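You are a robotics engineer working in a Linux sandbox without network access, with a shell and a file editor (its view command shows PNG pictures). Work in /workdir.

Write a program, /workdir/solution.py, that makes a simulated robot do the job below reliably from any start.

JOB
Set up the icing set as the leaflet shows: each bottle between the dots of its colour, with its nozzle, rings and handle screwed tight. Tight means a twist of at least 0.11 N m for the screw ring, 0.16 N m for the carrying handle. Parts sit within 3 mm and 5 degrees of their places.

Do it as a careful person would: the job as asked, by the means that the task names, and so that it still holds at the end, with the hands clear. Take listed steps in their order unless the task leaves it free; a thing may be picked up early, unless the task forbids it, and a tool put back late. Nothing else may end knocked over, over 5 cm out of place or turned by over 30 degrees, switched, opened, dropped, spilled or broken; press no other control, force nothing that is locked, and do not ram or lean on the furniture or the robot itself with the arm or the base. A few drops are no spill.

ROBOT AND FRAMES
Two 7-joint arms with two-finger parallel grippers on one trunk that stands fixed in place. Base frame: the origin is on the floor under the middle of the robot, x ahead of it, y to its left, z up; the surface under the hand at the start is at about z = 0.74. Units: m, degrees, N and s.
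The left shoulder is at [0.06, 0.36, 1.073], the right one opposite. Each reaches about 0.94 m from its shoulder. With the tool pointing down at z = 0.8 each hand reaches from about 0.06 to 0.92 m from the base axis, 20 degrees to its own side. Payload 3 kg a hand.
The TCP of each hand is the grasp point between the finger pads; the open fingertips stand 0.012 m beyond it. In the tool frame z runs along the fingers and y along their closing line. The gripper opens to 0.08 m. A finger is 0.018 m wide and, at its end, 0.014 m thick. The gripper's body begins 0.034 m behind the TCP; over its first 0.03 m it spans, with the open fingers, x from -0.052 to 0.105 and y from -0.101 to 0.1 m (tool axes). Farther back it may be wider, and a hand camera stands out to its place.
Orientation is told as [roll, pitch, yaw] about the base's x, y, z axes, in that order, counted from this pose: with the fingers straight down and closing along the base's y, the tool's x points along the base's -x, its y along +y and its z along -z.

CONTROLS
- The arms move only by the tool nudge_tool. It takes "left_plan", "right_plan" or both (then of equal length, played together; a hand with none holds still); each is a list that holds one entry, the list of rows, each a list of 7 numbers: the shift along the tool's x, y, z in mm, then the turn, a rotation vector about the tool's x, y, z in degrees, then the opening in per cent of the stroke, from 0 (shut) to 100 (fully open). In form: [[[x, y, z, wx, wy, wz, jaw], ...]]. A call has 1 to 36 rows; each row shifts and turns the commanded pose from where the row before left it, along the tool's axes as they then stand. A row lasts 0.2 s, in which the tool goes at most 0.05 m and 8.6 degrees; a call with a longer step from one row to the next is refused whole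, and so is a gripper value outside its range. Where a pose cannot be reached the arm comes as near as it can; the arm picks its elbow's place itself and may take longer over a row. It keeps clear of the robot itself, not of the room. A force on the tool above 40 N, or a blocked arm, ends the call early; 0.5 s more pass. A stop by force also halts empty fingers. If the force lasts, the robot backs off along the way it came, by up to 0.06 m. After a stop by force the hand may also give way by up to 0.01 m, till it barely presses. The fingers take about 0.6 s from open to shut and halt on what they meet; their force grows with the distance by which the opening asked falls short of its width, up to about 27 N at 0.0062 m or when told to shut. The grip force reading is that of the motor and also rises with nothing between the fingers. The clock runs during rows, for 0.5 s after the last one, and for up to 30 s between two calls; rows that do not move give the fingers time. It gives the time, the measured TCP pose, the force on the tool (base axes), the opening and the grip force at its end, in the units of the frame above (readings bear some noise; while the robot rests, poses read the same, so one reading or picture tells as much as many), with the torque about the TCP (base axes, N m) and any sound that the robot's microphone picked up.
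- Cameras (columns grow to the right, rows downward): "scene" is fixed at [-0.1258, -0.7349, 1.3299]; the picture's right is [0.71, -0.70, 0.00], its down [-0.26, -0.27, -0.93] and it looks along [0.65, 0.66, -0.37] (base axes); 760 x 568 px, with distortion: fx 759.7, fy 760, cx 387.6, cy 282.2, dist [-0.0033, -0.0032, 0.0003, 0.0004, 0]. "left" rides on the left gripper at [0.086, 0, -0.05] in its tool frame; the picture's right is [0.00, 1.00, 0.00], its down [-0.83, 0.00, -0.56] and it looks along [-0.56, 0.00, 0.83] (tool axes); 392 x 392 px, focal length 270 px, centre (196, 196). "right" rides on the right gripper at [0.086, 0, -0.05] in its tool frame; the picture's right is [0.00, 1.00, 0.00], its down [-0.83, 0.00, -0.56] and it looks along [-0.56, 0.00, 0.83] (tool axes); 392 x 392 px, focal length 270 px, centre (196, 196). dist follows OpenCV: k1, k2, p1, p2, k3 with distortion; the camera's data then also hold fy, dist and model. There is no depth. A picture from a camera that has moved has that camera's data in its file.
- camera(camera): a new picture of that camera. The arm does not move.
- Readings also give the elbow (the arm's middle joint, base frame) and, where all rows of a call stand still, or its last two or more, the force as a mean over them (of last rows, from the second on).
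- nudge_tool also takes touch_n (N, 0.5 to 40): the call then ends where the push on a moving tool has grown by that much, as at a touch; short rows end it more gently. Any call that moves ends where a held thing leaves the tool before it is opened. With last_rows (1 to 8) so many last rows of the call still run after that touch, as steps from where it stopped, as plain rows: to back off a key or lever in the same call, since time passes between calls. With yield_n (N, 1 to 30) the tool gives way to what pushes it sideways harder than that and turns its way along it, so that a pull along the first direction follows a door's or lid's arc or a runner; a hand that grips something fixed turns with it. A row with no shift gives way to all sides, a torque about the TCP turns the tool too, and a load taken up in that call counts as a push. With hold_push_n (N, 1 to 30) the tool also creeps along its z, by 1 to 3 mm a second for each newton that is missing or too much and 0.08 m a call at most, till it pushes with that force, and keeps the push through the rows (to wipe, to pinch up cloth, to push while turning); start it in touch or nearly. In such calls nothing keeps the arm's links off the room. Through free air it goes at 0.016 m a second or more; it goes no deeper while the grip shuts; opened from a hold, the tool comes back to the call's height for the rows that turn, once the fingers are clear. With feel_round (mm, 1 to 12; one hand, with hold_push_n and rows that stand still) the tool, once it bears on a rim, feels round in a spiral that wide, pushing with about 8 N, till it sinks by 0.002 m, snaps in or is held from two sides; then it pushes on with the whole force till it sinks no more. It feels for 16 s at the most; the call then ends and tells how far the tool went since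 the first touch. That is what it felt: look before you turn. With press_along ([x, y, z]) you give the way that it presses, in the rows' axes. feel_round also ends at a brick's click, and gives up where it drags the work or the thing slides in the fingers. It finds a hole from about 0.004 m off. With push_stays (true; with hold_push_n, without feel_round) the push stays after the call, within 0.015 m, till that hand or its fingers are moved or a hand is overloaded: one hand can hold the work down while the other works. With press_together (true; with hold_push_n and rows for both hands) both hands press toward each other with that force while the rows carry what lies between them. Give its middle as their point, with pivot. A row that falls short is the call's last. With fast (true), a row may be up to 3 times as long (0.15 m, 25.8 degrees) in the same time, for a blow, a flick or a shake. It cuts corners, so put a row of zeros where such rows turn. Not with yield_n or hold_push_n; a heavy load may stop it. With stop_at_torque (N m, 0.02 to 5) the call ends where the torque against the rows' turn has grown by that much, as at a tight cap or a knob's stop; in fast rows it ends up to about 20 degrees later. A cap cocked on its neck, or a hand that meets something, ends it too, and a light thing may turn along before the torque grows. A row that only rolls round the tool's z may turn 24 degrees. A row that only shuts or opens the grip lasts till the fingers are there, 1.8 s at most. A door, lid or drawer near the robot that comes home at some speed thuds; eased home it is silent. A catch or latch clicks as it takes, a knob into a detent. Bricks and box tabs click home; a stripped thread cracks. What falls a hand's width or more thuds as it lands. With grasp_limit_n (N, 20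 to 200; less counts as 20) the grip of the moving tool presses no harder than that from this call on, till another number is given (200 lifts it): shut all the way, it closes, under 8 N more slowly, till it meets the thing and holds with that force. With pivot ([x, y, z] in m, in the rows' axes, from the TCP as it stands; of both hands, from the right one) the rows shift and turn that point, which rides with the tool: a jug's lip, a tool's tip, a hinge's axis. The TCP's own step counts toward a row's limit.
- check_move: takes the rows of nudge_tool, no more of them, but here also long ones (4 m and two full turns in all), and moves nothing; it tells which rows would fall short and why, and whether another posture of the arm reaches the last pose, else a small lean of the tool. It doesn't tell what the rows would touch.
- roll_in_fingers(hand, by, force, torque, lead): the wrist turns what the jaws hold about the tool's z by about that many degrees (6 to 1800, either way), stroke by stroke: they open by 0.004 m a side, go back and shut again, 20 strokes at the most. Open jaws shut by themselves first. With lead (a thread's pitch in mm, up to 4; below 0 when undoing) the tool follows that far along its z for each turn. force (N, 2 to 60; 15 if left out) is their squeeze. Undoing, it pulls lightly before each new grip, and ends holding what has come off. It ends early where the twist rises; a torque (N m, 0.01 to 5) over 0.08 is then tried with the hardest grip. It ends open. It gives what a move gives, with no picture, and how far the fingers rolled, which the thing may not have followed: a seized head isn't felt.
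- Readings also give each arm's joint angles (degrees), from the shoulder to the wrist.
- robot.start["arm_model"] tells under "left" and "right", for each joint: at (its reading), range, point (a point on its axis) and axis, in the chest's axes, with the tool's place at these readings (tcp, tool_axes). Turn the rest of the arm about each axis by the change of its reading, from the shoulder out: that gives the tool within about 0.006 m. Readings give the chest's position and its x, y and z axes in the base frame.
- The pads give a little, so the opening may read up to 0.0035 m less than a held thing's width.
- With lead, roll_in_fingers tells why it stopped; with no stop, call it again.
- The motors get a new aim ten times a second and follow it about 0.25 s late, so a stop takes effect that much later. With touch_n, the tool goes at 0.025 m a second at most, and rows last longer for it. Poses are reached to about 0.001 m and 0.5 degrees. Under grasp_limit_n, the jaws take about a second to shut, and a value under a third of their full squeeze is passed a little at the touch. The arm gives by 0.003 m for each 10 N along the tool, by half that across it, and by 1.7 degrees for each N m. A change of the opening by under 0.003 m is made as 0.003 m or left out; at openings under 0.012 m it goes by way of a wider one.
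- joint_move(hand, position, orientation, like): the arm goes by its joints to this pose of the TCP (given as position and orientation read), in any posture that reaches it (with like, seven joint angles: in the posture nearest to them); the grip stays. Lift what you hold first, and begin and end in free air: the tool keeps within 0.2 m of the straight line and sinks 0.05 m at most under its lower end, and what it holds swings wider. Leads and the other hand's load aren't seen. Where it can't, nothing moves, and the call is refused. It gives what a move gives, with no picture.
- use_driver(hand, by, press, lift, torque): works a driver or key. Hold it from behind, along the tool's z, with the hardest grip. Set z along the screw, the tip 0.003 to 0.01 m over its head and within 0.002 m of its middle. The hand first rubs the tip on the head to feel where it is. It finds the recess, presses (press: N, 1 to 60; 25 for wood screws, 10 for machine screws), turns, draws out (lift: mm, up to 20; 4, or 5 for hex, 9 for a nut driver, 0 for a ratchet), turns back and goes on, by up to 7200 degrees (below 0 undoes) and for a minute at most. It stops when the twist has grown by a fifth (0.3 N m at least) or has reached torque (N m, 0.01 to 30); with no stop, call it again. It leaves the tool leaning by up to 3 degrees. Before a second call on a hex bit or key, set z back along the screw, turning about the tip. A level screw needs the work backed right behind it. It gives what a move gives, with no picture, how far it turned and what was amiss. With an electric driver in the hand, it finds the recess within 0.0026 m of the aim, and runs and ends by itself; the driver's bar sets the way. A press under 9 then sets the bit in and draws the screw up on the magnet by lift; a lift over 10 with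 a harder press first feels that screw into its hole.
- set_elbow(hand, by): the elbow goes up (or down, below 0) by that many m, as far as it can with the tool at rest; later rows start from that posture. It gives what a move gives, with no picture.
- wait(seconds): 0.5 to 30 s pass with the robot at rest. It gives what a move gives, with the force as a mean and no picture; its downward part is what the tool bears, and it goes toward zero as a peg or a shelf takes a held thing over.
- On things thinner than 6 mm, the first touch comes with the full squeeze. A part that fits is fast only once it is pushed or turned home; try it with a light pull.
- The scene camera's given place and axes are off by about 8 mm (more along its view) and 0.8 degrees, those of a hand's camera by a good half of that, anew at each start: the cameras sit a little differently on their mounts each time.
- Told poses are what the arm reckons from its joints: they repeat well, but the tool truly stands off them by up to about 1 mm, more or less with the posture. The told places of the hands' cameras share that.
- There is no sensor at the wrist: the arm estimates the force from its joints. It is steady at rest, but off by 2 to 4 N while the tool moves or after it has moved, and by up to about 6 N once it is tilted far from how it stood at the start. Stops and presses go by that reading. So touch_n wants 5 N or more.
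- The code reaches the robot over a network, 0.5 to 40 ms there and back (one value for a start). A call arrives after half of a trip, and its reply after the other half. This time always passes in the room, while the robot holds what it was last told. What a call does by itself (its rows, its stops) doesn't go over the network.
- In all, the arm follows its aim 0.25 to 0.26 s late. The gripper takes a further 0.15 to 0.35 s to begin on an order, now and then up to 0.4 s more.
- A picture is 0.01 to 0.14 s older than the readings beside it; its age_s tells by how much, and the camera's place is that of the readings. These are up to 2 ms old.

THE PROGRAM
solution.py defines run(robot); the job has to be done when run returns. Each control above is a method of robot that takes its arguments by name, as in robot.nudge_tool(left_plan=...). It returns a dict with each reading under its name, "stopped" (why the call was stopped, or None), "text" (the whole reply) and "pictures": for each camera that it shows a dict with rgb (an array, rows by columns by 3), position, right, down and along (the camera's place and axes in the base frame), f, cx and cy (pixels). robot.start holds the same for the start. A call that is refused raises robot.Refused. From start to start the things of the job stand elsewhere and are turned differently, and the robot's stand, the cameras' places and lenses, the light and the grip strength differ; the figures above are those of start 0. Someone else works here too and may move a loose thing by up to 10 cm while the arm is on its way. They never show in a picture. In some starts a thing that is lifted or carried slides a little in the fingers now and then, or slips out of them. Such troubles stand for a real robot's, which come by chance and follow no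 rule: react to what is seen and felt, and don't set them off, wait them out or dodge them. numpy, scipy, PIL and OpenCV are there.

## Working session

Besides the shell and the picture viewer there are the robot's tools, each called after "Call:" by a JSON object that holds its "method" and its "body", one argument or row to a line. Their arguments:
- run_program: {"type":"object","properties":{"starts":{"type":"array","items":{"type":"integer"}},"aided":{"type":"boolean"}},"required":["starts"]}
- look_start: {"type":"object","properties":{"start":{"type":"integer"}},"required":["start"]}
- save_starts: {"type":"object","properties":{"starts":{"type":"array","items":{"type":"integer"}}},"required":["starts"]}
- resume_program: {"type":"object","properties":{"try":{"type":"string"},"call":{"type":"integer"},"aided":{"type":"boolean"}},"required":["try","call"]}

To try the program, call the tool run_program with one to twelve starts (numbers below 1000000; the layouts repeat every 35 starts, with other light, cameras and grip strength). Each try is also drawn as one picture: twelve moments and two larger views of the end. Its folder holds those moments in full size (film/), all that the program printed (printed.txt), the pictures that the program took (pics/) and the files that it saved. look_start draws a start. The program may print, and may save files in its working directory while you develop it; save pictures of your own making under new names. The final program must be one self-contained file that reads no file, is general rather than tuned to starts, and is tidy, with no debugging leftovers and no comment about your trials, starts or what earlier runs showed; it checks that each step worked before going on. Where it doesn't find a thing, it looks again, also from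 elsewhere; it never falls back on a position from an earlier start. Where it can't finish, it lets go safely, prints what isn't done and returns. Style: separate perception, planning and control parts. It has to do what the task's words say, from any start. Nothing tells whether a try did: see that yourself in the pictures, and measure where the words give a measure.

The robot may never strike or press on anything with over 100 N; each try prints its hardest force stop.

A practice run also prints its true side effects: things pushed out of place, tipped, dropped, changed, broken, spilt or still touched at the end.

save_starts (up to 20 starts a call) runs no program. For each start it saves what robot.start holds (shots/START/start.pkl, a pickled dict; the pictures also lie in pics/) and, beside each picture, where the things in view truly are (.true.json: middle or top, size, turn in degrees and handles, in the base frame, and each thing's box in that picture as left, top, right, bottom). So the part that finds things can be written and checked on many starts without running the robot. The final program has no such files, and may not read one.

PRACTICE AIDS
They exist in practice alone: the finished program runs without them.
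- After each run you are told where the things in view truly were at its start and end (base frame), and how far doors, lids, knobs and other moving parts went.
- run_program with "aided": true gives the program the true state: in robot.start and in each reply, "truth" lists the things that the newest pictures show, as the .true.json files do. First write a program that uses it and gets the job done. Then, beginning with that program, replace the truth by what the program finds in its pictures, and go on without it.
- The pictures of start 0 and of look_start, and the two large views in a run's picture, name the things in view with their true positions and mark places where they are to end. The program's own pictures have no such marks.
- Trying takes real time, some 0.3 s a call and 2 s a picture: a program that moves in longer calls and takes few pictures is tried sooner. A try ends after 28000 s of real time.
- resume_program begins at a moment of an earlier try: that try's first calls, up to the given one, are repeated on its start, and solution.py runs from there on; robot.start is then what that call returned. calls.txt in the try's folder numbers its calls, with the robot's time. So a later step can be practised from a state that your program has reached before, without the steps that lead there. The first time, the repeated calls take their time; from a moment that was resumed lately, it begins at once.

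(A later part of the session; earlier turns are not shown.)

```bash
        return None

    def route(self, side, start, end, opening, load=None):
        """A path of poses from start to end that clears everything, going as low as that allows."""
        obstacles = Obstacles(self.scene, side, load and load[0])
        at_start, at_end = (min(obstacles.clearance(pose, opening, load) - 0.003, 0.022) for pose in (start, end))
        top = max(start.p[2], end.p[2])
        options = [[start, end]]
        for pull in (0, 0.12):
            for z in np.arange(top, max(top, 1.06) + 0.001, 0.02):
                lifted = [Pose(vec(*pose.p[:2], z), pose.R) for pose in (start, end)]
                via = [pose.shifted(vec(-pull, 0, 0)) for pose in lifted] if pull else []
                options.append([start, lifted[0], *via, lifted[1], end])
        best = (-np.inf, None)
        for corners in options:
            legs = [Leg(side, a, b) for a, b in zip(corners, corners[1:])]
            spare = np.inf
            for pose in (leg.at(t) for leg in legs for t in leg.samples()):
                wanted = min([0.022] + [gap + 0.5 * np.linalg.norm((pose.p - ref.p)[:2])
                                        for gap, ref in ((at_start, start), (at_end, end))])
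                spare = min(spare, obstacles.clearance(pose, opening, load) - wanted,
                            max(0.714, posture(side, start)[0]) - posture(side, pose)[0])
                if spare <= best[0]:
                    break
            if spare >= 0:
                return legs
            best = max(best, (spare, legs), key=lambda b: b[0])
        return best[1]


class Leg:
    """A straight stretch of a path; the tool turns the way round that the wrist's last joint allows."""

    def __init__(self, side, start, end):
        self.start, self.end = start, end
        self.leans = [turn_between(-UP, pose.axis) for pose in (start, end)]
        self.yaws = [bearing(-(Rotation.from_rotvec(-lean).as_matrix() @ pose.R)[:, 0])
                     for lean, pose in zip(self.leans, (start, end))]
        outward = [bearing(pose.backed(0.2).p - shoulder(side)) - posture(side, pose)[3] for pose in (start, end)]
        expected = outward[1] - outward[0]
        self.yaws[1] = self.yaws[0] + expected + wrap(self.yaws[1] - self.yaws[0] - expected)
        self.length = np.linalg.norm(end.p - start.p)
        self.angle = max(self.at(t).gap(self.at(t + 0.1))[1] for t in (0, 0.45, 0.9)) * 10

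    def at(self, t):
        lean = Rotation.from_rotvec((1 - t) * self.leans[0] + t * self.leans[1]).as_matrix()
        return Pose((1 - t) * self.start.p + t * self.end.p,
                    lean @ turn(UP, (1 - t) * self.yaws[0] + t * self.yaws[1]) @ TOOL_DOWN)

    def samples(self):
        return np.linspace(0, 1, int(max(self.length / 0.025, self.angle / 12)) + 2)[1:]

    def rows(self, step, turn_step):
        """Poses one row apart, easing in and out."""
        need = max(self.length / step, self.angle / turn_step)
        if need < 0.3:
            return [self.end] if self.length > 1e-5 or self.angle > 1e-3 else []
        count = np.arange(int(np.ceil(need + 1.4)))
        pace = np.minimum((np.minimum(count, count[::-1]) + 0.5) / 1.3, 1)
        return [self.at(t) for t in np.cumsum(pace) / pace.sum()]
E
cat > src/p7_ctrl.py <<'E'


# ----------------------------------------------------------------------------------------------------------------
# Control
# ----------------------------------------------------------------------------------------------------------------

class Setback(Exception):
    """A step went wrong in a way that another attempt may mend."""


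class Arm:
    """One arm with its gripper and camera. aim follows the pose last commanded, from which rows are counted."""

    def __init__(self, robot, side):
        self.robot, self.side = robot, side
        self.mount = np.zeros(6)
        self.load = None
        self.note(robot.start)
        self.aim, self.jaw = self.pose, self.opening

    def note(self, reply):
        turned = Rotation.from_euler("xyz", reply[f"{self.side}_orientation"], degrees=True).as_matrix()
        self.pose = Pose(reply[f"{self.side}_position"], turned @ TOOL_DOWN)
        self.opening = reply[f"{self.side}_opening"]
        return reply

    def nudge(self, rows, **options):
        jaw = float(np.clip(100 * self.jaw / STROKE, 0, 100))
        plan = [[float(x) for x in row] + [jaw] for row in rows]
        return self.note(self.robot.nudge_tool(**{f"{self.side}_plan": [plan]}, **options))["stopped"]

    def follow(self, poses, **options):
        """Moves through poses, one per row. Returns True if a touch ended the move early."""
        for first in range(0, len(poses), 36):
            chunk = [self.aim] + poses[first:first + 36]
            steps = [a.inverse() @ b for a, b in zip(chunk, chunk[1:])]
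            stopped = self.nudge([[*(1000 * s.p), *Rotation.from_matrix(s.R).as_rotvec(degrees=True)] for s in steps],
                                 **options)
            distance, angle = chunk[-1].gap(self.pose)
            if stopped or distance > 0.004 or angle > 2:
                self.aim = self.pose
                if stopped and "as much as was asked" in stopped:
                    return True
                raise Setback(stopped or f"the {self.side} arm fell short")
            self.aim = Leg(self.side, chunk[-1], self.pose).at(0.3)
        return False

    def run(self, legs):
        step, turn_step = (0.028, 6.5) if self.load else (0.04, 7.5)
        self.follow([pose for leg in legs for pose in leg.rows(step, turn_step)])

    def straight(self, pose):
        self.run([Leg(self.side, self.aim, pose)])

    def feel(self, pose, force):
        """Goes slowly straight to a pose. Returns True if it met something on the way."""
        leg = Leg(self.side, self.aim, pose)
        return self.follow([leg.at(t) for t in np.linspace(0, 1, int(leg.length / 0.003) + 2)[1:]], touch_n=force)

    def feel_round(self, width):
        """Presses down and searches in a spiral for the hole."""
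        down = [float(x) for x in self.aim.R.T @ -UP]
        self.nudge([[0] * 6] * 4, hold_push_n=8, feel_round=width, press_along=down)
        self.aim = self.pose

    def set_jaw(self, opening):
        self.jaw = opening
        self.nudge([[0] * 6])

    def roll(self, angle, torque, lead):
        """Turns the held part about the tool's axis. Returns how far, and whether the torque was reached."""
        reply = self.note(self.robot.roll_in_fingers(hand=self.side, by=angle, force=15, torque=torque, lead=lead))
        self.aim, self.jaw, self.load = self.pose, self.opening, None
        return reply.get("fingers rolled", 0.0), "torque asked" in (reply["stopped"] or "")

    def look(self):
        picture = self.robot.camera(camera=self.side)["pictures"][self.side]
        return View(picture, self.pose, self.opening, self.mount)


class Job:
    ATTEMPTS = 8
    THREADS = {"ring": (3.0, 0.24), "handle": (1.25, 0.27)}

    def __init__(self, robot):
        self.robot = robot
        self.scene = Scene()
        self.planner = Planner(self.scene)
        self.arms = {side: Arm(robot, side) for side in SIDES}
        self.caps = {}
        self.overview = []
        scene = self.scene
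        self.steps = (
            [(f"the {c} bottle is not in its pocket", self.seat_bottle, c) for c in COLOURS]
            + [(f"the {scene.nozzles[c].name} is not in the {c} bottle", self.seat_nozzle, c) for c in COLOURS]
            + [(f"the ring is not tight on the {c} bottle", self.screw_ring, c) for c in COLOURS]
            + [("the handle is not tight on the caddy", self.screw_handle, None)])

    # Getting about

    def travel(self, arm, pose):
        """Takes an arm to a pose, with the other arm parked out of its way."""
        for other in self.arms.values():
            if other is not arm:
                self.park(other)
        arm.run(self.planner.route(arm.side, arm.aim, pose, max(arm.jaw, arm.opening), arm.load))

    def park(self, arm):
        home = parking_pose(arm.side)
        if arm.pose.gap(home)[0] > 0.02:
            arm.run(self.planner.route(arm.side, arm.aim, home, max(arm.jaw, arm.opening), arm.load))

    def look_at(self, arm, target, distance, swing=0, elevation=65):
        """A list with one view of a point, or with none if the arm can't get a sight of it."""
        pose = self.planner.viewpoint(arm.side, target, distance, swing, elevation)
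        if pose is None:
            return []
        self.travel(arm, pose)
        return [arm.look()]

    def nearest_arm(self, point):
        return min(self.arms.values(), key=lambda arm: np.linalg.norm(point - shoulder(arm.side))
                   - 0.05 * (arm.pose.gap(parking_pose(arm.side))[0] > 0.02))

    # Finding things

    def sweep(self, arm, x=0.62):
        """Views of an arm's side of the table from high up."""
        arm.jaw = STROKE
        views = []
        for y in (0.44, 0.24, 0.04) if arm.side == "left" else (-0.28, -0.1):
            target = vec(x, y, TABLE)
            views += self.look_at(arm, target, 0.44, -SIDES[arm.side] * bearing(target - shoulder(arm.side)), 76)
        return views

    def calibrate_camera(self, arm, views):
        centre = self.scene.caddy @ (CADDY_HEIGHT * UP)
        for swings in ((40, -30, -100), (10, -60, 70)):
            for swing in swings:
                views += self.look_at(arm, centre, 0.26, swing, 62)
            result = calibrate(views, self.scene.caddy)
            if result:
                arm.mount, caddy = result
                for view in views:
                    view.remount(arm.mount)
                return caddy
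        raise Setback(f"the {arm.side} camera could not be calibrated")

    def survey(self, _=None):
        scene, left, right = self.scene, self.arms["left"], self.arms["right"]
        views = []
        for x in (0.62, 0.52, 0.7):
            views += self.sweep(left, x)
            scene.caddy, scene.leaflet = find_caddy(views), find_leaflet(views)
            if scene.caddy and scene.leaflet:
                break
        else:
            raise Setback("the caddy or the leaflet was not found")
        scene.caddy = self.calibrate_camera(left, views)
        more = self.sweep(right)
        self.calibrate_camera(right, more)
        self.overview = views + more
        scene.table, scene.leaflet = find_table(self.overview), find_leaflet(self.overview) or scene.leaflet
        scene.read(self.overview)

    def search(self, part):
        """Looks for a part: first round where it was last, then over the whole table."""
        scene = self.scene
        last, part.pose = (part.middle if part.pose else None), None
        if last is not None:
            arm, target = self.nearest_arm(last), vec(*last[:2], TABLE + 0.02)
            arm.jaw = STROKE
            views = []
            for distance, swings in ((0.3, (25, -35)), (0.36, (-100, 70))):
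                for swing in swings:
                    views += self.look_at(arm, target, distance, swing, 75)
                self.update_rack(views)
                if views and scene.find(part, views, last):
                    return
        for x in (0.62, 0.48, 0.72):
            views = [view for arm in self.arms.values() for view in self.sweep(arm, x)]
            scene.table = find_table(self.overview + views)
            self.update_rack(views)
            if scene.find(part, views):
                return
        raise Setback(f"the {part.name} was not found")

    def update_rack(self, views):
        rack = self.scene.rack
        if views and (rack.pose is None or max(share_in_view(RACK, rack.pose, view) for view in views) > 0.7):
            if rack.pose is None or not self.scene.confirm(rack, views):
                self.scene.find(rack, views)

    def check_neighbours(self, part, view):
        """Brings up to date the loose parts that a view shows well."""
        for other in self.scene.others(part):
            if not other.seated and share_in_view(other.kind.shape, other.pose, view) > 0.95:
                if not self.scene.confirm(other, [view]):
                    self.scene.find(other, [view], other.middle)

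    def update_caddy(self, arm, view):
        """Measures the caddy in a view taken over it; if it has been moved, finds it again."""
        caddy = measure_caddy([view], self.scene.caddy)
        if caddy is None:
            raise Setback("the caddy's dots were not where they had been")
        self.scene.caddy = caddy

    # Taking and placing

    def measure_grip(self, arm):
        """Looks at the part in the fingers and notes how it lies there. Returns the view, with the part masked."""
        part, grip = arm.load
        view = arm.look()
        if arm.opening < 0.004:
            raise Setback(f"the {part.name} left the fingers")
        fit = fit_held(part, grip, view)
        if fit.support > 0.3:
            arm.load = part, view.tool.inverse() @ fit.pose
        for body in part.kind.shape.parts:
            view.cover(view.tool @ arm.load[1] @ body)
        return view

    def take(self, part, replan):
        """Picks a part up by the plan that replan makes for its latest pose. Returns the arm and that plan."""
        move, views = replan(), []
        for _ in range(5):
            if move is None:
                raise Setback(f"no way was found to take the {part.name}")
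            arm = self.arms[move.side]
            arm.jaw = max(move.grasp.opening, 0.05)
            if not is_upright(part.pose) and len(views) < 2:
                for swing in (40, -40):
                    views += self.look_at(arm, part.pose @ vec(0, 0, part.kind.shape.height / 2), 0.2, swing, 68)
                if not self.scene.find(part, views, part.middle):
                    self.search(part)
                    views = []
                move = replan()
                continue
            self.travel(arm, move.take.backed(Planner.HOVER))
            view = arm.look()
            self.check_neighbours(part, view)
            before = part.pose
            if not (self.scene.confirm(part, [view]) and (not views or self.scene.confirm(part, views + [view]))):
                self.search(part)
                move, views = replan(), []
                continue
            take = (part.pose @ before.inverse() @ move.take if part.kind.name == "bottle" or not is_upright(part.pose)
                    else move.take.shifted(part.pose.p - before.p))
            room = Obstacles(self.scene, arm.side, part).clearance(take, move.grasp.opening)
            if take.gap(move.take)[0] < 0.006 and room > 0.0015 and strain(arm.side, take) < np.inf:
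                self.grasp(arm, part, move.grasp, take)
                return arm, move
            move = replan()
        raise Setback(f"the {part.name} was not where it had been seen")

    def grasp(self, arm, part, grasp, take):
        arm.jaw = grasp.opening
        arm.straight(take.backed(0.04))
        if arm.feel(take, 12) and arm.pose.gap(take)[0] > 0.003:
            raise Setback(f"the fingers met something on the way to the {part.name}")
        arm.set_jaw(0.0)
        if abs(arm.opening - grasp.width) > 0.004:
            arm.set_jaw(grasp.opening)
            raise Setback(f"the fingers did not close on the {part.name}")
        grip = arm.pose.inverse() @ part.pose
        centred = grip.shifted(vec(0, -(grip @ (grasp.height * UP))[1], 0))
        arm.load = part, centred
        arm.straight(arm.aim.shifted(0.03 * UP))

    def placing_pose(self, arm, near, goal, straight=False):
        """The tool pose close to near that puts the held part's base on a goal, and unless straight its axis too."""
        part, grip = arm.load
        R = near.R
        if not straight:
            R = Rotation.from_rotvec(turn_between(R @ grip.axis, goal.axis)).as_matrix() @ R
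        if part.kind.name == "bottle":
            sideways = goal.R.T @ R @ grip.R[:, 0]
            R = turn(goal.axis, -wrap(bearing(sideways), 90)) @ R
        return Pose(goal.p - R @ grip.p, R)

    def let_go(self, arm, opening):
        part, grip = arm.load
        part.pose, arm.load = arm.pose @ grip, None
        arm.set_jaw(opening)
        arm.straight(arm.aim.backed(Planner.HOVER))

    def set_down(self, arm, move):
        """Puts the held part on the table."""
        part = arm.load[0]
        self.travel(arm, self.placing_pose(arm, move.place, move.goal).shifted(0.03 * UP))
        self.measure_grip(arm)
        place = self.placing_pose(arm, move.place, move.goal)
        arm.straight(place.shifted(0.012 * UP))
        arm.feel(place.shifted(-0.006 * UP), 6)
        resting = arm.pose @ arm.load[1]
        self.let_go(arm, move.grasp.opening)
        part.pose = move.goal.shifted((resting.p - move.goal.p) * vec(1, 1, 0))

    def relay(self, part):
        arm, move = self.take(part, lambda: self.planner.plan_relay(part))
        self.set_down(arm, move)

    def fetch(self, part, goal, straight=False):
        """Takes a part with a hand that can bring it to a goal, by way of a bare place if need be."""
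        def direct():
            return self.planner.plan(part, [(0, goal)], straight=straight)

        for _ in range(4):
            if part.pose is None:
                self.search(part)
            move = direct()
            if move and move.cost < 4:
                return self.take(part, direct)
            detour = self.planner.plan_relay(part)
            if move and (detour is None or detour.cost + 1 > move.cost):
                return self.take(part, direct)
            handle = self.scene.handle
            if detour is None and part is not handle and handle.pose and np.linalg.norm(
                    (handle.pose @ vec(0, 0, 0.07) - part.middle)[:2]) < 0.15:
                self.relay(handle)
            else:
                self.relay(part)
        raise Setback(f"the {part.name} could not be brought within reach")

    def insert(self, arm, move, locate, depth, gap, straight=False):
        """Lowers the held part onto the goal that locate measures in a view; it goes in by depth."""
        part = arm.load[0]
        self.travel(arm, self.placing_pose(arm, move.place, move.goal, straight).shifted((depth + gap) * UP))
        for _ in range(3):
            goal = locate(self.measure_grip(arm))
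            place = self.placing_pose(arm, move.place, goal, straight)
            arm.straight(place.shifted((depth + 0.005) * UP))
            arm.feel(place.shifted(-0.004 * UP), 6)
            if arm.pose.p[2] - place.p[2] > depth / 2:
                arm.feel_round(4)
            if arm.pose.p[2] - place.p[2] > 0.0025:
                arm.feel(arm.aim.shifted((place.p[2] - 0.004 - arm.aim.p[2]) * UP), 10)
            if arm.pose.p[2] - place.p[2] < min(0.003, depth / 2):
                return goal
            arm.straight(place.shifted((depth + gap) * UP))
        raise Setback(f"the {part.name} would not go in")

    def screw(self, arm, least):
        """Turns the held part until it is tight. Returns how far it turned."""
        part = arm.load[0]
        lead, torque = self.THREADS[part.kind.name]
        total, stops = 0.0, 0
        while stops < 2 and total < least + 1500:
            turned, tight = arm.roll(720 if not stops else 120, torque, lead)
            total += max(turned, 20)
            stops = stops + 1 if tight else 0
        arm.set_jaw(0.052)
        if stops < 2:
            raise Setback(f"the {part.name} did not get tight")
        return total

    # The leaflet's steps

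    def seat_bottle(self, colour):
        scene, bottle = self.scene, self.scene.bottles[colour]

        def locate(view):
            self.update_caddy(arm, view)
            return scene.pocket(colour)

        arm, move = self.fetch(bottle, scene.pocket(colour))
        goal = self.insert(arm, move, locate, CADDY_HEIGHT - POCKET_FLOOR, 0.04)
        self.let_go(arm, move.grasp.opening)
        fit = refit(bottle.kind, colour, goal, [arm.look()], TABLE + CADDY_HEIGHT, height_slack=0.002)
        if fit.support < Scene.FOUND or fit.pose.gap(goal)[0] > 0.005:
            raise Setback(f"the {bottle.name} was not seen in its pocket")
        bottle.pose, bottle.seated = fit.pose, True

    def measure_bottle(self, colour, view, shape=BOTTLE):
        bottle = self.scene.bottles[colour]
        fit = refit(bottle.kind, colour, bottle.pose, [view], TABLE + CADDY_HEIGHT, shape)
        if fit.support < 0.35:
            raise Setback(f"the {bottle.name} was not where it had been put")
        bottle.pose = fit.pose
        return fit.pose

    def seat_nozzle(self, colour):
        scene, nozzle = self.scene, self.scene.nozzles[colour]

        def seat(pose):
            return Pose(pose @ ((NECK_TOP - SPIGOT) * UP))

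        arm, move = self.fetch(nozzle, seat(scene.bottles[colour].pose))
        self.insert(arm, move, lambda view: seat(self.measure_bottle(colour, view)), SPIGOT, 0.022)
        self.let_go(arm, move.grasp.opening)
        view = arm.look()
        goal = seat(self.measure_bottle(colour, view, NOZZLED_BOTTLE))
        fit = refit(nozzle.kind, nozzle.colour, goal, [view], goal.p[2] + SPIGOT - 0.001, height_slack=0.002)
        if fit.support < 0.45 or fit.pose.gap(goal)[0] > 0.003:
            raise Setback(f"the {nozzle.name} was not seen in the bottle's neck")
        nozzle.pose, nozzle.seated = goal, True

    def screw_ring(self, colour):
        scene = self.scene
        bottle = scene.bottles[colour]
        loose = [ring for ring in scene.rings if not ring.seated]
        ring = min(loose, key=lambda r: np.linalg.norm(r.pose.p - bottle.pose.p) if r.pose else 9)

        def start(pose):
            return Pose(pose @ ((RING_SEAT + 0.008) * UP))

        arm, move = self.fetch(ring, start(bottle.pose), straight=True)
        self.insert(arm, move, lambda view: start(self.measure_bottle(colour, view, NOZZLED_BOTTLE)), 0.035, 0.012, True)
        ring.pose = Pose(bottle.pose @ (RING_SEAT * UP))
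        self.screw(arm, 900)
        arm.straight(arm.aim.backed(0.07))
        view = arm.look()
        fit = refit(ring.kind, ring.colour, ring.pose, [view], shape=CAP, height_slack=0.004)
        ring.seated = True

    def screw_handle(self, _):
        scene, handle = self.scene, self.scene.handle

        def start():
            return Pose(scene.caddy @ ((CADDY_HEIGHT + 0.005) * UP))

        def locate(view):
            self.update_caddy(arm, view)
            return start()

        arm, move = self.fetch(handle, start(), straight=True)
        goal = self.insert(arm, move, locate, 0.009, 0.012, True)
        arm.straight(Pose(vec(*goal.p[:2], arm.aim.p[2]), arm.aim.R))
        handle.pose = Pose(scene.caddy @ (CADDY_HEIGHT * UP))
        self.screw(arm, 1400)
        arm.straight(arm.aim.backed(0.06))
        fit = refit(handle.kind, handle.colour, handle.pose, [arm.look()], height_slack=0.004)
        handle.seated = True

    # The whole job

    def recover(self):
        """After a setback: frees the hands and lifts them clear."""
        for arm in self.arms.values():
            if arm.load and arm.opening < 0.004:
                part, grip = arm.load
                part.pose, arm.load = arm.pose @ grip, None
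                arm.set_jaw(0.05)
                self.lift_clear(arm)
                self.search(part)
            elif arm.load:
                self.put_aside(arm)
            else:
                self.lift_clear(arm)

    def lift_clear(self, arm):
        if arm.aim.p[2] < 0.95:
            arm.straight(arm.aim.backed(min(0.08, 0.95 - arm.aim.p[2])))

    def put_aside(self, arm):
        part, grip = arm.load
        point = self.planner.free_spots(part)[0][1]
        held = arm.pose @ grip
        goal = Pose(point) if is_upright(held) else Pose(vec(*point[:2], TABLE + 0.02), held.R)
        self.set_down(arm, Move(0, arm.side, Grasp(0, 0, 0, arm.opening + 0.014), None, arm.aim, goal))

    def attempt(self, step, argument):
        for _ in range(self.ATTEMPTS):
            try:
                self.recover_if_needed()
                step(argument)
                return True
            except (Setback, self.robot.Refused) as setback:
                print(f"Setback: {setback}")
                self.unsettled = True
        return False

    unsettled = False

    def recover_if_needed(self):
        if self.unsettled:
            self.recover()
            self.unsettled = False

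    def perform(self):
        """Does the leaflet's steps in order. Returns what is left undone."""
        undone = [text for text, _, _ in self.steps]
        if self.attempt(self.survey, None):
            for text, step, argument in self.steps:
                if not self.attempt(step, argument):
                    break
                undone.remove(text)
        self.attempt(lambda _: [self.park(arm) for arm in self.arms.values()], None)
        return undone


def run(robot):
    undone = Job(robot).perform()
    print("Not done: " + "; ".join(undone) + "." if undone else "The icing set is assembled.")
E
cat > dev/tail.py <<'E'


# ======================= development harness =======================
import pickle as _pk, time as _time, traceback as _tb, builtins as _bi
_LOG = []
class _D: truth = []; n = 0; calls = 0; t = 0; known = {}
def _log(*a):
    if not _LOG: _LOG.append(open('log.txt', 'w'))
    _LOG[0].write('%6.1f ' % _D.t + ' '.join(str(x) for x in a) + '\n'); _LOG[0].flush()
def print(*a):
    _log('PRINT', *a); _bi.print('%.0f' % _D.t, *a)
_r = lambda x, k=1: np.round(np.asarray(x, float), k).tolist()
def _true(key, m):
    c = [t for t in _D.truth if key in t['name']]
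    return min(c, key=lambda t: np.linalg.norm(m - t['centre'])) if c else None
def _cmp(kind, colour, pose):
    key = {'ring': 'screw', 'handle': 'handle', 'rack': 'rack'}.get(kind.name, colour)
    m = pose @ vec(0, 0, {'ring': .007, 'rack': .013}.get(kind.name, kind.shape.height / 2)); t = _true(key, m)
    s = 'at %s tilt %.1f' % (_r(m, 4), angle_between(pose.axis, UP))
    if t: s += ' err %s tilt %d' % (_r((m - t['centre']) * 1e3), t['tilt']) + (' yaw %.1f' % wrap(bearing(pose.R[:, 0]) - t['yaw'], 90) if kind.name == 'bottle' else '')
    return s
class _Robot:
    def __init__(s, r): s._r = r; s.start = r.start; s.Refused = r.Refused; _D.truth = r.start.get('truth') or []; _D.t = r.start.get('time', 0)
    def __getattr__(s, name):
        def f(**k):
            _D.calls += 1; r = getattr(s._r, name)(**k); _D.t = r.get('time', _D.t)
            if r.get('truth'): _D.truth = r['truth']
            if name == 'camera':
                _D.last = (r['pictures'][k['camera']], k['camera']); return r
            h = k.get('hand') or ('left' if 'left_plan' in k else 'right'); o = {a: b for a, b in k.items() if 'plan' not in a and a != 'hand'}
            if name != 'check_move':
                _log('  #%d' % _D.calls, name[:5], h[0], len(k[h + '_plan'][0]) if h + '_plan' in k else '', o or '', r[h + '_position'], _r(r[h + '_orientation'], 0), 'F', r[h + '_wrist_force'], 'op', r[h + '_opening'], 'j', _r(r[h + '_joint angles'], 0),
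                     ('STOP ' + r['stopped'][:110]) if r['stopped'] else '', {a: b for a, b in r.items() if not a.startswith(('left', 'right', 'chest', 'stopped')) and a not in ('text', 'time', 'truth', 'pictures')} or '')
            return r
        return f
_look = Arm.look
def _look2(s):
    v = _look(s); _D.n += 1; v.n = _D.n
    _pk.dump(dict(pic=_D.last[0], tool=(s.pose.p, s.pose.R), opening=s.opening, mount=s.mount, side=s.side, truth=_D.truth, load=s.load and (s.load[0].kind.name, s.load[0].colour, s.load[1].p, s.load[1].R)), open('v%03d.pkl' % _D.n, 'wb'))
    _log('  #%d view %d' % (_D.calls, _D.n), s.side); _watch(); return v
Arm.look = _look2
def _watch():
    for t in _D.truth:
        if 'screw' in t['name']: continue
        k = t['name']; o = _D.known.get(k)
        if o and (np.linalg.norm(np.array(o['centre']) - t['centre']) > .004 or abs(o['tilt'] - t['tilt']) > 4): _log('    TRUE', k, t['centre'], 'yaw', t['yaw'], 'tilt', t['tilt'], 'was', o['centre'])
        _D.known[k] = t
_refit = refit; _D.quiet = 0
def refit(kind, colour, pose, views, *a, **k):
    f = _refit(kind, colour, pose, views, *a, **k)
    if not _D.quiet: _log('    refit', colour, kind.name, [v.n for v in views], 'sup %.2f seen %.2f' % (f.support, f.seen), 'moved', _r((f.pose.p - pose.p) * 1e3), _cmp(kind, colour, f.pose))
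    return f
_cand = Scene.candidates
def _cand2(s, part, views, near=None):
    _D.quiet += 1; t0 = _time.time(); F = _cand(s, part, views, near); _D.quiet -= 1
    _log('    find', part.name, [v.n for v in views], '%.1fs' % (_time.time() - t0), *['| %.2f %s' % (f.support, _cmp(part.kind, part.colour, f.pose)) for f in F[:2]]); return F
Scene.candidates = _cand2
_fh = fit_held
def fit_held(part, grip, view):
    f = _fh(part, grip, view); g = view.tool.inverse() @ f.pose
    _log('    held', part.name, view.n, 'sup %.2f' % f.support, 'base moved', _r((g.p - grip.p) * 1e3), 'turn', _r(Rotation.from_matrix(g.R @ grip.R.T).as_rotvec(degrees=True)), _cmp(part.kind, part.colour, f.pose)); return f
_mc = measure_caddy
def measure_caddy(views, guess):
    c = _mc(views, guess); _log('    caddy', c and (_r((c.p - guess.p) * 1e3), _r(c.p, 4))); return c
_cal = calibrate
def calibrate(views, caddy):
    r = _cal(views, caddy); _log('    calibrate', r and (_r(r[0][:3] * 1e3), _r(np.degrees(r[0][3:]), 2), _r(r[1].p, 4)))
    if r: _pk.dump(r[0], open('mount_%s.pkl' % _D.last[1], 'wb'))
    return r
_plan = Planner.plan
def _plan2(s, part, goals, *a, **k):
    t0 = _time.time(); m = _plan(s, part, goals, *a, **k)
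    _log('    plan', part.name, '%.1fs' % (_time.time() - t0), m and (m.side, 'cost %.2f' % m.cost, vars(m.grasp), _r(m.take.p, 3), _r(posture(m.side, m.take), 2), _r(m.place.p, 3), _r(posture(m.side, m.place), 2))); return m
Planner.plan = _plan2
for _n in ('seat_bottle', 'seat_nozzle', 'screw_ring', 'screw_handle', 'survey', 'relay', 'search', 'recover', 'insert', 'set_down', 'grasp'):
    def _w(f, n):
        def g(s, *a, **k):
            _log('==' if n[:2] in ('se', 'sc', 'su') else '--', n, *[getattr(x, 'name', x) for x in a if isinstance(x, (str, Part))]); return f(s, *a, **k)
        return g
    setattr(Job, _n, _w(getattr(Job, _n), _n))
_run = run
def run(robot):
    t0 = _time.time()
    try: _run(_Robot(robot))
    except Exception: _log(_tb.format_exc()); _bi.print(_tb.format_exc()[-700:])
    _bi.print('sim %.0f real %.0f calls %d views %d' % (_D.t, _time.time() - t0, _D.calls, _D.n))
E
cat > build.sh <<'E'
#!/bin/bash
cd /workdir; cat src/p*.py > solution.py
if [ "$1" != final ]; then cat dev/tail.py >> solution.py; [ -n "$1" ] && cat dev/$1 >> solution.py; fi
python -c "compile(open('/workdir/solution.py').read(),'s','exec')" && wc -l solution.py
E
chmod +x build.sh; ./build.sh; cat > dev/t_plan.py <<'E'
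from lib import *
import json,time
# posture model against readings
for st in (35,61):
  for n in ['sl0','cl0','cl2','cl3','cr0','cr2','ogold','ocarr']:
    p=P(11,st,n); h=handof(p); print(h,np.round(posture(h,toolof(p['state'],h)),2),p['state'][h+'_joint angles'])
print(load(0)['arm_model']['left']['range'])
E
cd dev; python t_plan.py
```

```text
1635 solution.py
left [ 0.58  2.11 90.71  5.28] [-2.6, 10.9, -3.4, 100.2, -1.6, 90.7, -5.7]
left [  0.41  -5.7   48.24 -38.49] [10.4, -0.6, 4.4, 137.1, 5.7, 48.2, 38.5]
left [ 0.41  5.4  42.3  59.61] [3.2, 2.7, 5.6, 137.0, -5.8, 42.3, -59.3]
left [  0.45   5.16  40.08 119.95] [0.3, 7.1, 8.2, 130.7, -6.8, 40.1, -118.8]
right [ 0.62 -5.28 53.53 48.94] [47.5, 34.3, 11.4, 88.3, -13.1, 54.3, 53.3]
right [  0.63   5.99  55.36 -54.28] [22.8, 40.3, 28.6, 84.2, -15.8, 56.4, -42.5]
right [ 0.69 -0.11 65.03 -0.09] [26.2, 57.1, 12.6, 58.4, -11.6, 65.6, 4.4]
right [5.800e-01 1.400e-01 4.776e+01 2.000e-02] [14.1, 34.1, 11.2, 98.8, -8.3, 48.1, 5.2]
left [ 0.58  1.99 90.4   5.53] [-1.4, 10.7, -4.7, 100.6, -1.3, 90.4, -6.1]
left [  0.59  -4.55  59.91 -39.54] [14.5, 26.8, 1.5, 98.0, 3.8, 59.9, 40.0]
left [ 0.59  4.43 55.27 59.95] [-0.5, 30.1, 14.1, 97.2, -12.9, 56.0, -54.9]
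left [  0.62   3.89  55.31 120.58] [-7.1, 37.2, 23.3, 87.3, -20.4, 57.4, -111.5]
right [ 0.7  -4.56 67.19 47.06] [40.9, 52.4, 7.5, 56.6, -11.0, 67.6, 49.5]
right [  0.71   5.12  71.17 -52.42] [23.3, 60.1, 23.6, 46.9, -16.3, 72.1, -45.6]
right [ 6.900e-01 -1.100e-01  6.536e+01  6.000e-02] [19.9, 57.1, 9.8, 58.0, -9.1, 65.6, 3.6]
right [ 0.62  0.13 52.4   0.23] [7.7, 40.6, 6.9, 87.0, -5.5, 52.6, 3.4]
[[-164.0, 164.0], [-99.0, 99.0], [-164.0, 164.0], [6.0, 174.0], [-164.0, 164.0], [-33.0, 179.0], [-209.0, 119.0]]
```

```bash
cd /workdir && cat build.sh && wc -l src/*.py dev/tail.py && cat src/p0_head.py src/p1_view.py src/p2_shapes.py
```

```text
#!/bin/bash
cd /workdir; cat src/p*.py > solution.py
if [ "$1" != final ]; then cat dev/tail.py >> solution.py; [ -n "$1" ] && cat dev/$1 >> solution.py; fi
python -c "compile(open('/workdir/solution.py').read(),'s','exec')" && wc -l solution.py
  118 src/p0_head.py
  108 src/p1_view.py
   84 src/p2_shapes.py
   74 src/p3_fit.py
  145 src/p4_caddy.py
  248 src/p5_find.py
  278 src/p6_plan.py
  494 src/p7_ctrl.py
   86 dev/tail.py
 1635 total
"""Sets up the icing set: bottles into the caddy, nozzles into the bottles, rings and handle screwed tight.

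The file has three parts. Perception finds the things in the hand cameras' pictures, planning chooses hands,
grasps and paths, and control moves the arms and checks every step. Units are metres and degrees.
"""
import cv2
import numpy as np
from scipy import ndimage
from scipy.optimize import least_squares
from scipy.spatial import ConvexHull
from scipy.spatial.transform import Rotation

# The set, as its leaflet shows it. COLOURS runs anticlockwise round the caddy.
COLOURS = ("pink", "green", "chocolate")
NOZZLE_FOR = {"pink": "gold", "green": "blue", "chocolate": "silver"}
TABLE = 0.740
CADDY_RADIUS, CADDY_HEIGHT, STUD_HEIGHT = 0.0937, 0.035, 0.049
POCKET_CIRCLE, POCKET_FLOOR = 0.055, 0.010
DOT_RADIUS, DOT_CIRCLE, DOT_SPREAD, DOT_HEIGHT = 0.007, 0.072, 29.0, 0.0355
RACK_HEIGHT, RACK_HOLES, RACK_PEG, SPIGOT = 0.014, (-0.085, -0.030, 0.025), 0.083, 0.007
LEAFLET_WIDTH, LEAFLET_HEIGHT, LEAFLET_DEPTH = 0.42, 0.265, 0.135
NECK_TOP, RING_SEAT = 0.098, 0.089

# The robot.
SIDES = {"left": 1, "right": -1}
STROKE = 0.08
PAD_CORNER = np.array([0.009, 0.0093, 0.009])
CAMERA_PLACE, CAMERA_PITCH = np.array([0.086, 0.0, -0.05]), 34.0
TOOL_DOWN = np.diag([-1.0, 1.0, -1.0])
UP = np.array([0.0, 0.0, 1.0])


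# ----------------------------------------------------------------------------------------------------------------
# Geometry
# ----------------------------------------------------------------------------------------------------------------

def vec(*values):
    return np.array(values, float)


def unit(v):
    return v / max(np.linalg.norm(v), 1e-12)


def turn(axis, degrees):
    return Rotation.from_rotvec(unit(np.asarray(axis, float)) * np.radians(degrees)).as_matrix()


def turn_between(a, b):
    """The rotation vector of the shortest turn from one direction to another."""
    return unit(np.cross(a, b)) * np.radians(angle_between(a, b))


def angle_between(a, b):
    return np.degrees(np.arccos(np.clip(unit(a) @ unit(b), -1, 1)))


def heading(degrees):
    return vec(np.cos(np.radians(degrees)), np.sin(np.radians(degrees)), 0)


def bearing(v):
    return np.degrees(np.arctan2(v[1], v[0]))


def wrap(degrees, period=360):
    return (degrees + period / 2) % period - period / 2


def ramp(x, low, high):
    return np.clip((x - low) / (high - low), 0, 1)


def circle(radius, z, n=32):
    t = np.arange(n) * 2 * np.pi / n
    return np.c_[radius * np.cos(t), radius * np.sin(t), np.full(n, z)]


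def box(x, y, z):
    return np.array([[a, b, c] for a in x for b in y for c in z], float)


class Pose:
    """A rigid placement: origin p and axes R (columns)."""

    def __init__(self, p, R=np.eye(3)):
        self.p, self.R = np.array(p, float), np.array(R, float)

    def __matmul__(self, other):
        if isinstance(other, Pose):
            return Pose(self.p + self.R @ other.p, self.R @ other.R)
        return np.asarray(other) @ self.R.T + self.p

    def inverse(self):
        return Pose(-self.R.T @ self.p, self.R.T)

    def shifted(self, d):
        return Pose(self.p + d, self.R)

    def backed(self, distance):
        return self.shifted(-distance * self.axis)

    def gap(self, other):
        """Distance and angle to another pose."""
        return np.linalg.norm(other.p - self.p), np.degrees(Rotation.from_matrix(self.R.T @ other.R).magnitude())

    @property
    def axis(self):
        return self.R[:, 2]


def small_pose(x):
    return Pose(x[:3], Rotation.from_rotvec(x[3:6]).as_matrix())


# ----------------------------------------------------------------------------------------------------------------
# Perception
# ----------------------------------------------------------------------------------------------------------------

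def sample(image, uv):
    """Bilinear lookup of an image at an array of (column, row) positions."""
    uv = np.asarray(uv, np.float32)
    flat = uv.reshape(-1, 2)
    padded = np.zeros((-(-len(flat) // 256) * 256, 2), np.float32)
    padded[:len(flat)] = flat
    out = cv2.remap(image, padded.reshape(-1, 256, 2), None, cv2.INTER_LINEAR, borderMode=cv2.BORDER_REPLICATE)
    return out.reshape((-1,) + image.shape[2:])[:len(flat)].reshape(uv.shape[:-1] + image.shape[2:])


def hull(uv):
    return cv2.convexHull(uv.astype(np.float32), returnPoints=False).ravel()


def depth_inside(polygon, uv):
    """Signed distance of points from the border of a convex polygon, positive inside."""
    edge = np.roll(polygon, -1, 0) - polygon
    inward = np.c_[-edge[:, 1], edge[:, 0]] / np.maximum(np.linalg.norm(edge, axis=1), 1e-9)[:, None]
    return ((uv[:, None] - polygon) * inward).sum(-1).min(1)


def local_contrast(light):
    """How far each pixel's brightness stands off its surroundings."""
    coarse = cv2.medianBlur(np.uint8(np.clip(128 + 60 * light, 0, 255)), 31)
    return np.abs(light - (coarse - 128.0) / 60)


# Each rule takes log brightness, redness and yellowness beyond redness, all relative to the table top.
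COLOUR_RULES = {
    "table": lambda light, red, tint: ramp(np.hypot(red, red + tint), 0.12, 0.06),
    "pink": lambda light, red, tint: ramp(tint, -0.15, -0.28) * ramp(red, 0.25, 0.4),
    "green": lambda light, red, tint: ramp(tint, 0.15, 0.3) * ramp(red, 0.08, -0.02),
    "chocolate": lambda light, red, tint: ramp(red, 0.14, 0.28) * ramp(abs(tint), 0.2, 0.1) * ramp(light, -0.2, -0.5),
    "blue": lambda light, red, tint: ramp(red + tint, -0.15, -0.35),
    "gold": lambda light, red, tint: ramp(tint, 0.4, 0.65),
    "silver": lambda light, red, tint: (ramp(local_contrast(light), 0.08, 0.25) * ramp(abs(tint - 0.1), 0.4, 0.25)
                                        * ramp(red + tint, -0.2, -0.1)),
    "wood": lambda light, red, tint: ramp(red, 0.22, 0.3) * ramp(abs(tint - 0.28), 0.22, 0.14),
    "white": lambda light, red, tint: (ramp(abs(red - 0.17), 0.12, 0.07) * ramp(abs(tint - 0.04), 0.12, 0.06)
                                       * ramp(light, -0.6, -0.2)),
}


class View:
    """One picture of a hand camera, with its geometry and the maps that the finders work on."""

    def __init__(self, picture, tool, opening, mount):
        self.rgb = picture["rgb"].astype(np.float32)
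        self.focal = picture["f"]
        self.centre = vec(picture["cx"], picture["cy"]) - 0.5
        u, _, v = np.linalg.svd(np.array([picture["right"], picture["down"], picture["along"]]).T)
        self.told = Pose(picture["position"], u @ v)
        self.tool, self.opening = tool, opening
        self.remount(mount)

        log = np.log(cv2.GaussianBlur(self.rgb, (0, 0), 0.8) + 6)
        self.tone = np.dstack([log.mean(2), log[..., 0] - log[..., 1], log[..., :2].mean(2) - log[..., 2]])
        self.tone -= self.table_tone()
        self.colour_maps = {}

        smooth = cv2.GaussianBlur(self.rgb, (0, 0), 0.7)
        mixed = smooth @ np.array([[0.33, 1.2, 0.6], [0.34, -1.2, 0.6], [0.33, 0, -1.2]], np.float32)
        level = cv2.GaussianBlur(self.rgb.mean(2), (0, 0), 5)[..., None] + 25
        self.gx = cv2.Sobel(mixed, cv2.CV_32F, 1, 0, ksize=1) / (2 * level)
        self.gy = cv2.Sobel(mixed, cv2.CV_32F, 0, 1, ksize=1) / (2 * level)
        xx, yy, xy = ((a * b).sum(2) for a, b in ((self.gx, self.gx), (self.gy, self.gy), (self.gx, self.gy)))
        self.grain = np.dstack([xx - yy, 2 * xy]) / (xx + yy + 0.03 ** 2)[..., None]
        self.grain = cv2.GaussianBlur(self.grain, (0, 0), 1.0)

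    def remount(self, mount):
        self.camera = self.told @ small_pose(mount)
        self.free = np.zeros(self.rgb.shape[:2], np.uint8)
        self.free[2:-2, 2:-2] = 1
        for side in (-1, 1):
            for part in finger_parts(side, self.opening):
                self.cover(self.tool @ part)

    def cover(self, points, margin=4):
        """Marks the picture of a convex body as hidden."""
        uv = self.project(points)
        polygon = np.round(uv[hull(uv)]).astype(np.int32)
        cv2.fillConvexPoly(self.free, polygon, 0)
        cv2.polylines(self.free, [polygon], True, 0, 2 * margin)

    def table_tone(self):
        """The colour of the blue table top, against which all other colours are judged."""
        tones = self.tone[::3, ::3][self.free[::3, ::3] > 0]
        cool = tones[:, 1] + tones[:, 2]
        return np.median(tones[cool < np.percentile(cool, 20) + 0.15], 0)

    def shows(self, colour):
        """How well each pixel matches a named colour, from 0 to 1."""
        if colour not in self.colour_maps:
            light, red, yellow = np.moveaxis(self.tone, 2, 0)
            self.colour_maps[colour] = COLOUR_RULES[colour](light, red, yellow - red).astype(np.float32)
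        return self.colour_maps[colour]

    def project(self, points, camera=None):
        camera = camera or self.camera
        q = (points - camera.p) @ camera.R
        return q[..., :2] / np.maximum(q[..., 2:], 0.005) * self.focal + self.centre

    def sees(self, uv):
        return sample(self.free, uv) > 0

    def pixel_size(self, point):
        return max((point - self.camera.p) @ self.camera.axis, 0.02) / self.focal


def finger_parts(side, opening):
    """The pad and the shank of one finger as convex bodies in the tool frame."""
    pad = np.vstack([box((-0.009, 0.009), (0, 0.014), (0.010,)), box((-0.009, 0.009), (0, 0.017), (-0.009,))])
    shank = np.vstack([box((-0.011, 0.011), (0.008, 0.018), (-0.006,)), box((-0.016, 0.016), (0.018, 0.05), (-0.034,))])
    return [(part + vec(0, opening / 2, 0)) * vec(1, side, 1) for part in (pad, shank)]


def rounded_square(half, corner, z):
    t = np.radians([0, 30, 60, 90])
    arc = np.c_[half - corner + corner * np.cos(t), half - corner + corner * np.sin(t), np.full(4, z)]
    return np.vstack([arc @ turn(UP, 90 * k).T for k in range(4)])


def revolved(*profile):
    """A convex body of revolution from (height, radius) pairs in millimetres."""
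    return np.vstack([circle(r / 1000, z / 1000) for z, r in profile])


def skin_of(part, step):
    """Points spread over the surface of a convex body."""
    planes = np.unique(ConvexHull(part).equations.round(6), axis=0)
    axes = [np.linspace(a, b, int((b - a) / step) + 2) for a, b in zip(part.min(0), part.max(0))]
    points = np.stack(np.meshgrid(*axes), -1).reshape(-1, 3)
    beyond = points @ planes[:, :3].T + planes[:, 3]
    depth, face = beyond.max(1), beyond.argmax(1)
    return (points - depth[:, None] * planes[face, :3])[np.abs(depth) < step / 2]


class Shape:
    """Convex parts stacked along z, each with a material, and flat rims (part, height, radius, facing)."""

    def __init__(self, parts, materials, rims=(), step=0.004):
        self.parts, self.materials = parts, materials
        self.rims = [(part, circle(r / 1000, z / 1000), facing) for part, z, r, facing in rims]
        self.points = np.vstack(parts)
        self.height = self.points[:, 2].max()
        self.skin = np.vstack([skin_of(part, step) for part in parts])

    def outline(self, pose, view, spacing=2.0):
        """Points of the visible edges in the shape's frame, with their normals in the picture."""
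        eye = (pose.inverse() @ view.camera.p)[2]
        loops = []
        for k, part in enumerate(self.parts):
            loops.append((k, part[hull(view.project(pose @ part))]))
        polygons = [view.project(pose @ loop) for _, loop in loops]
        loops += [(k, rim) for k, rim, facing in self.rims if (eye - rim[0, 2]) * facing > 0]
        points, normals = [], []
        for k, loop in loops:
            loop = np.vstack([loop, loop[:1]])
            uv = view.project(pose @ loop)
            edge = np.diff(uv, axis=0)
            length = np.r_[0, np.cumsum(np.linalg.norm(edge, axis=1) + 1e-9)]
            at = np.linspace(0, length[-1], int(np.clip(length[-1] / spacing, 8, 150)), endpoint=False)
            i = np.searchsorted(length, at, side="right") - 1
            share = ((at - length[i]) / (length[i + 1] - length[i]))[:, None]
            spot = loop[i] + share * (loop[i + 1] - loop[i])
            spot_uv = view.project(pose @ spot)
            keep = np.ones(len(spot), bool)
            for j, polygon in enumerate(polygons):
                in_front = eye > self.parts[j][:, 2].min() if j > k else eye < self.parts[j][:, 2].max()
                if j != k and (in_front or self.materials[j] == self.materials[k]):
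                    keep &= depth_inside(polygon, spot_uv) < (0.3 if in_front else 0.8)
            points.append(spot[keep])
            normals.append((edge[i][:, ::-1] * vec(1, -1) / (length[i + 1] - length[i])[:, None])[keep])
        return np.vstack(points), np.vstack(normals)


BOTTLE = Shape(
    [np.vstack([rounded_square(0.0217, 0.005, 0.0005), rounded_square(0.0217, 0.005, 0.0727),
                rounded_square(0.020, 0.005, 0.0788), rounded_square(0.0138, 0.008, 0.085)]),
     revolved((85, 12.45), (98.2, 12.45))],
    ["body", "white"], [(1, 98.2, 8.9, 1), (1, 98.2, 12.45, 1)])
RING = Shape([revolved((0, 16.3), (16, 16.3))], ["white"], [(0, 16, 9.05, 1), (0, 16, 16.3, 1), (0, 0, 13, -1)])
NOZZLE = Shape([revolved((0, 8), (7, 8)), revolved((7, 12), (9, 12)), revolved((9, 8.4), (19.5, 8.4), (40.8, 3))],
               ["body"] * 3)
HANDLE = Shape([revolved((0, 12), (4, 12), (20, 7.5), (24, 5)), revolved((24, 5), (112, 5)),
                revolved((112, 7), (118, 16.1), (137, 16.1), (140, 13.2))], ["steel", "steel", "wood"])
RACK = Shape([box((-0.110, 0.110), (-0.028, 0.028), (0, RACK_HEIGHT))], ["wood"], step=0.006)
CADDY = Shape([revolved((0, 94), (35, 94)), revolved((35, 4), (49, 4))], ["marble", "steel"], step=0.008)
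NOZZLED_BOTTLE = Shape(BOTTLE.parts + [part + (NECK_TOP - SPIGOT) * UP for part in NOZZLE.parts[1:]],
                       BOTTLE.materials + ["nozzle"] * 2)
CAP = Shape([RING.parts[0], revolved((16, 8.4), (21.5, 8.4), (42.8, 3))], ["white", "nozzle"], [(0, 16, 16.3, 1)])
```

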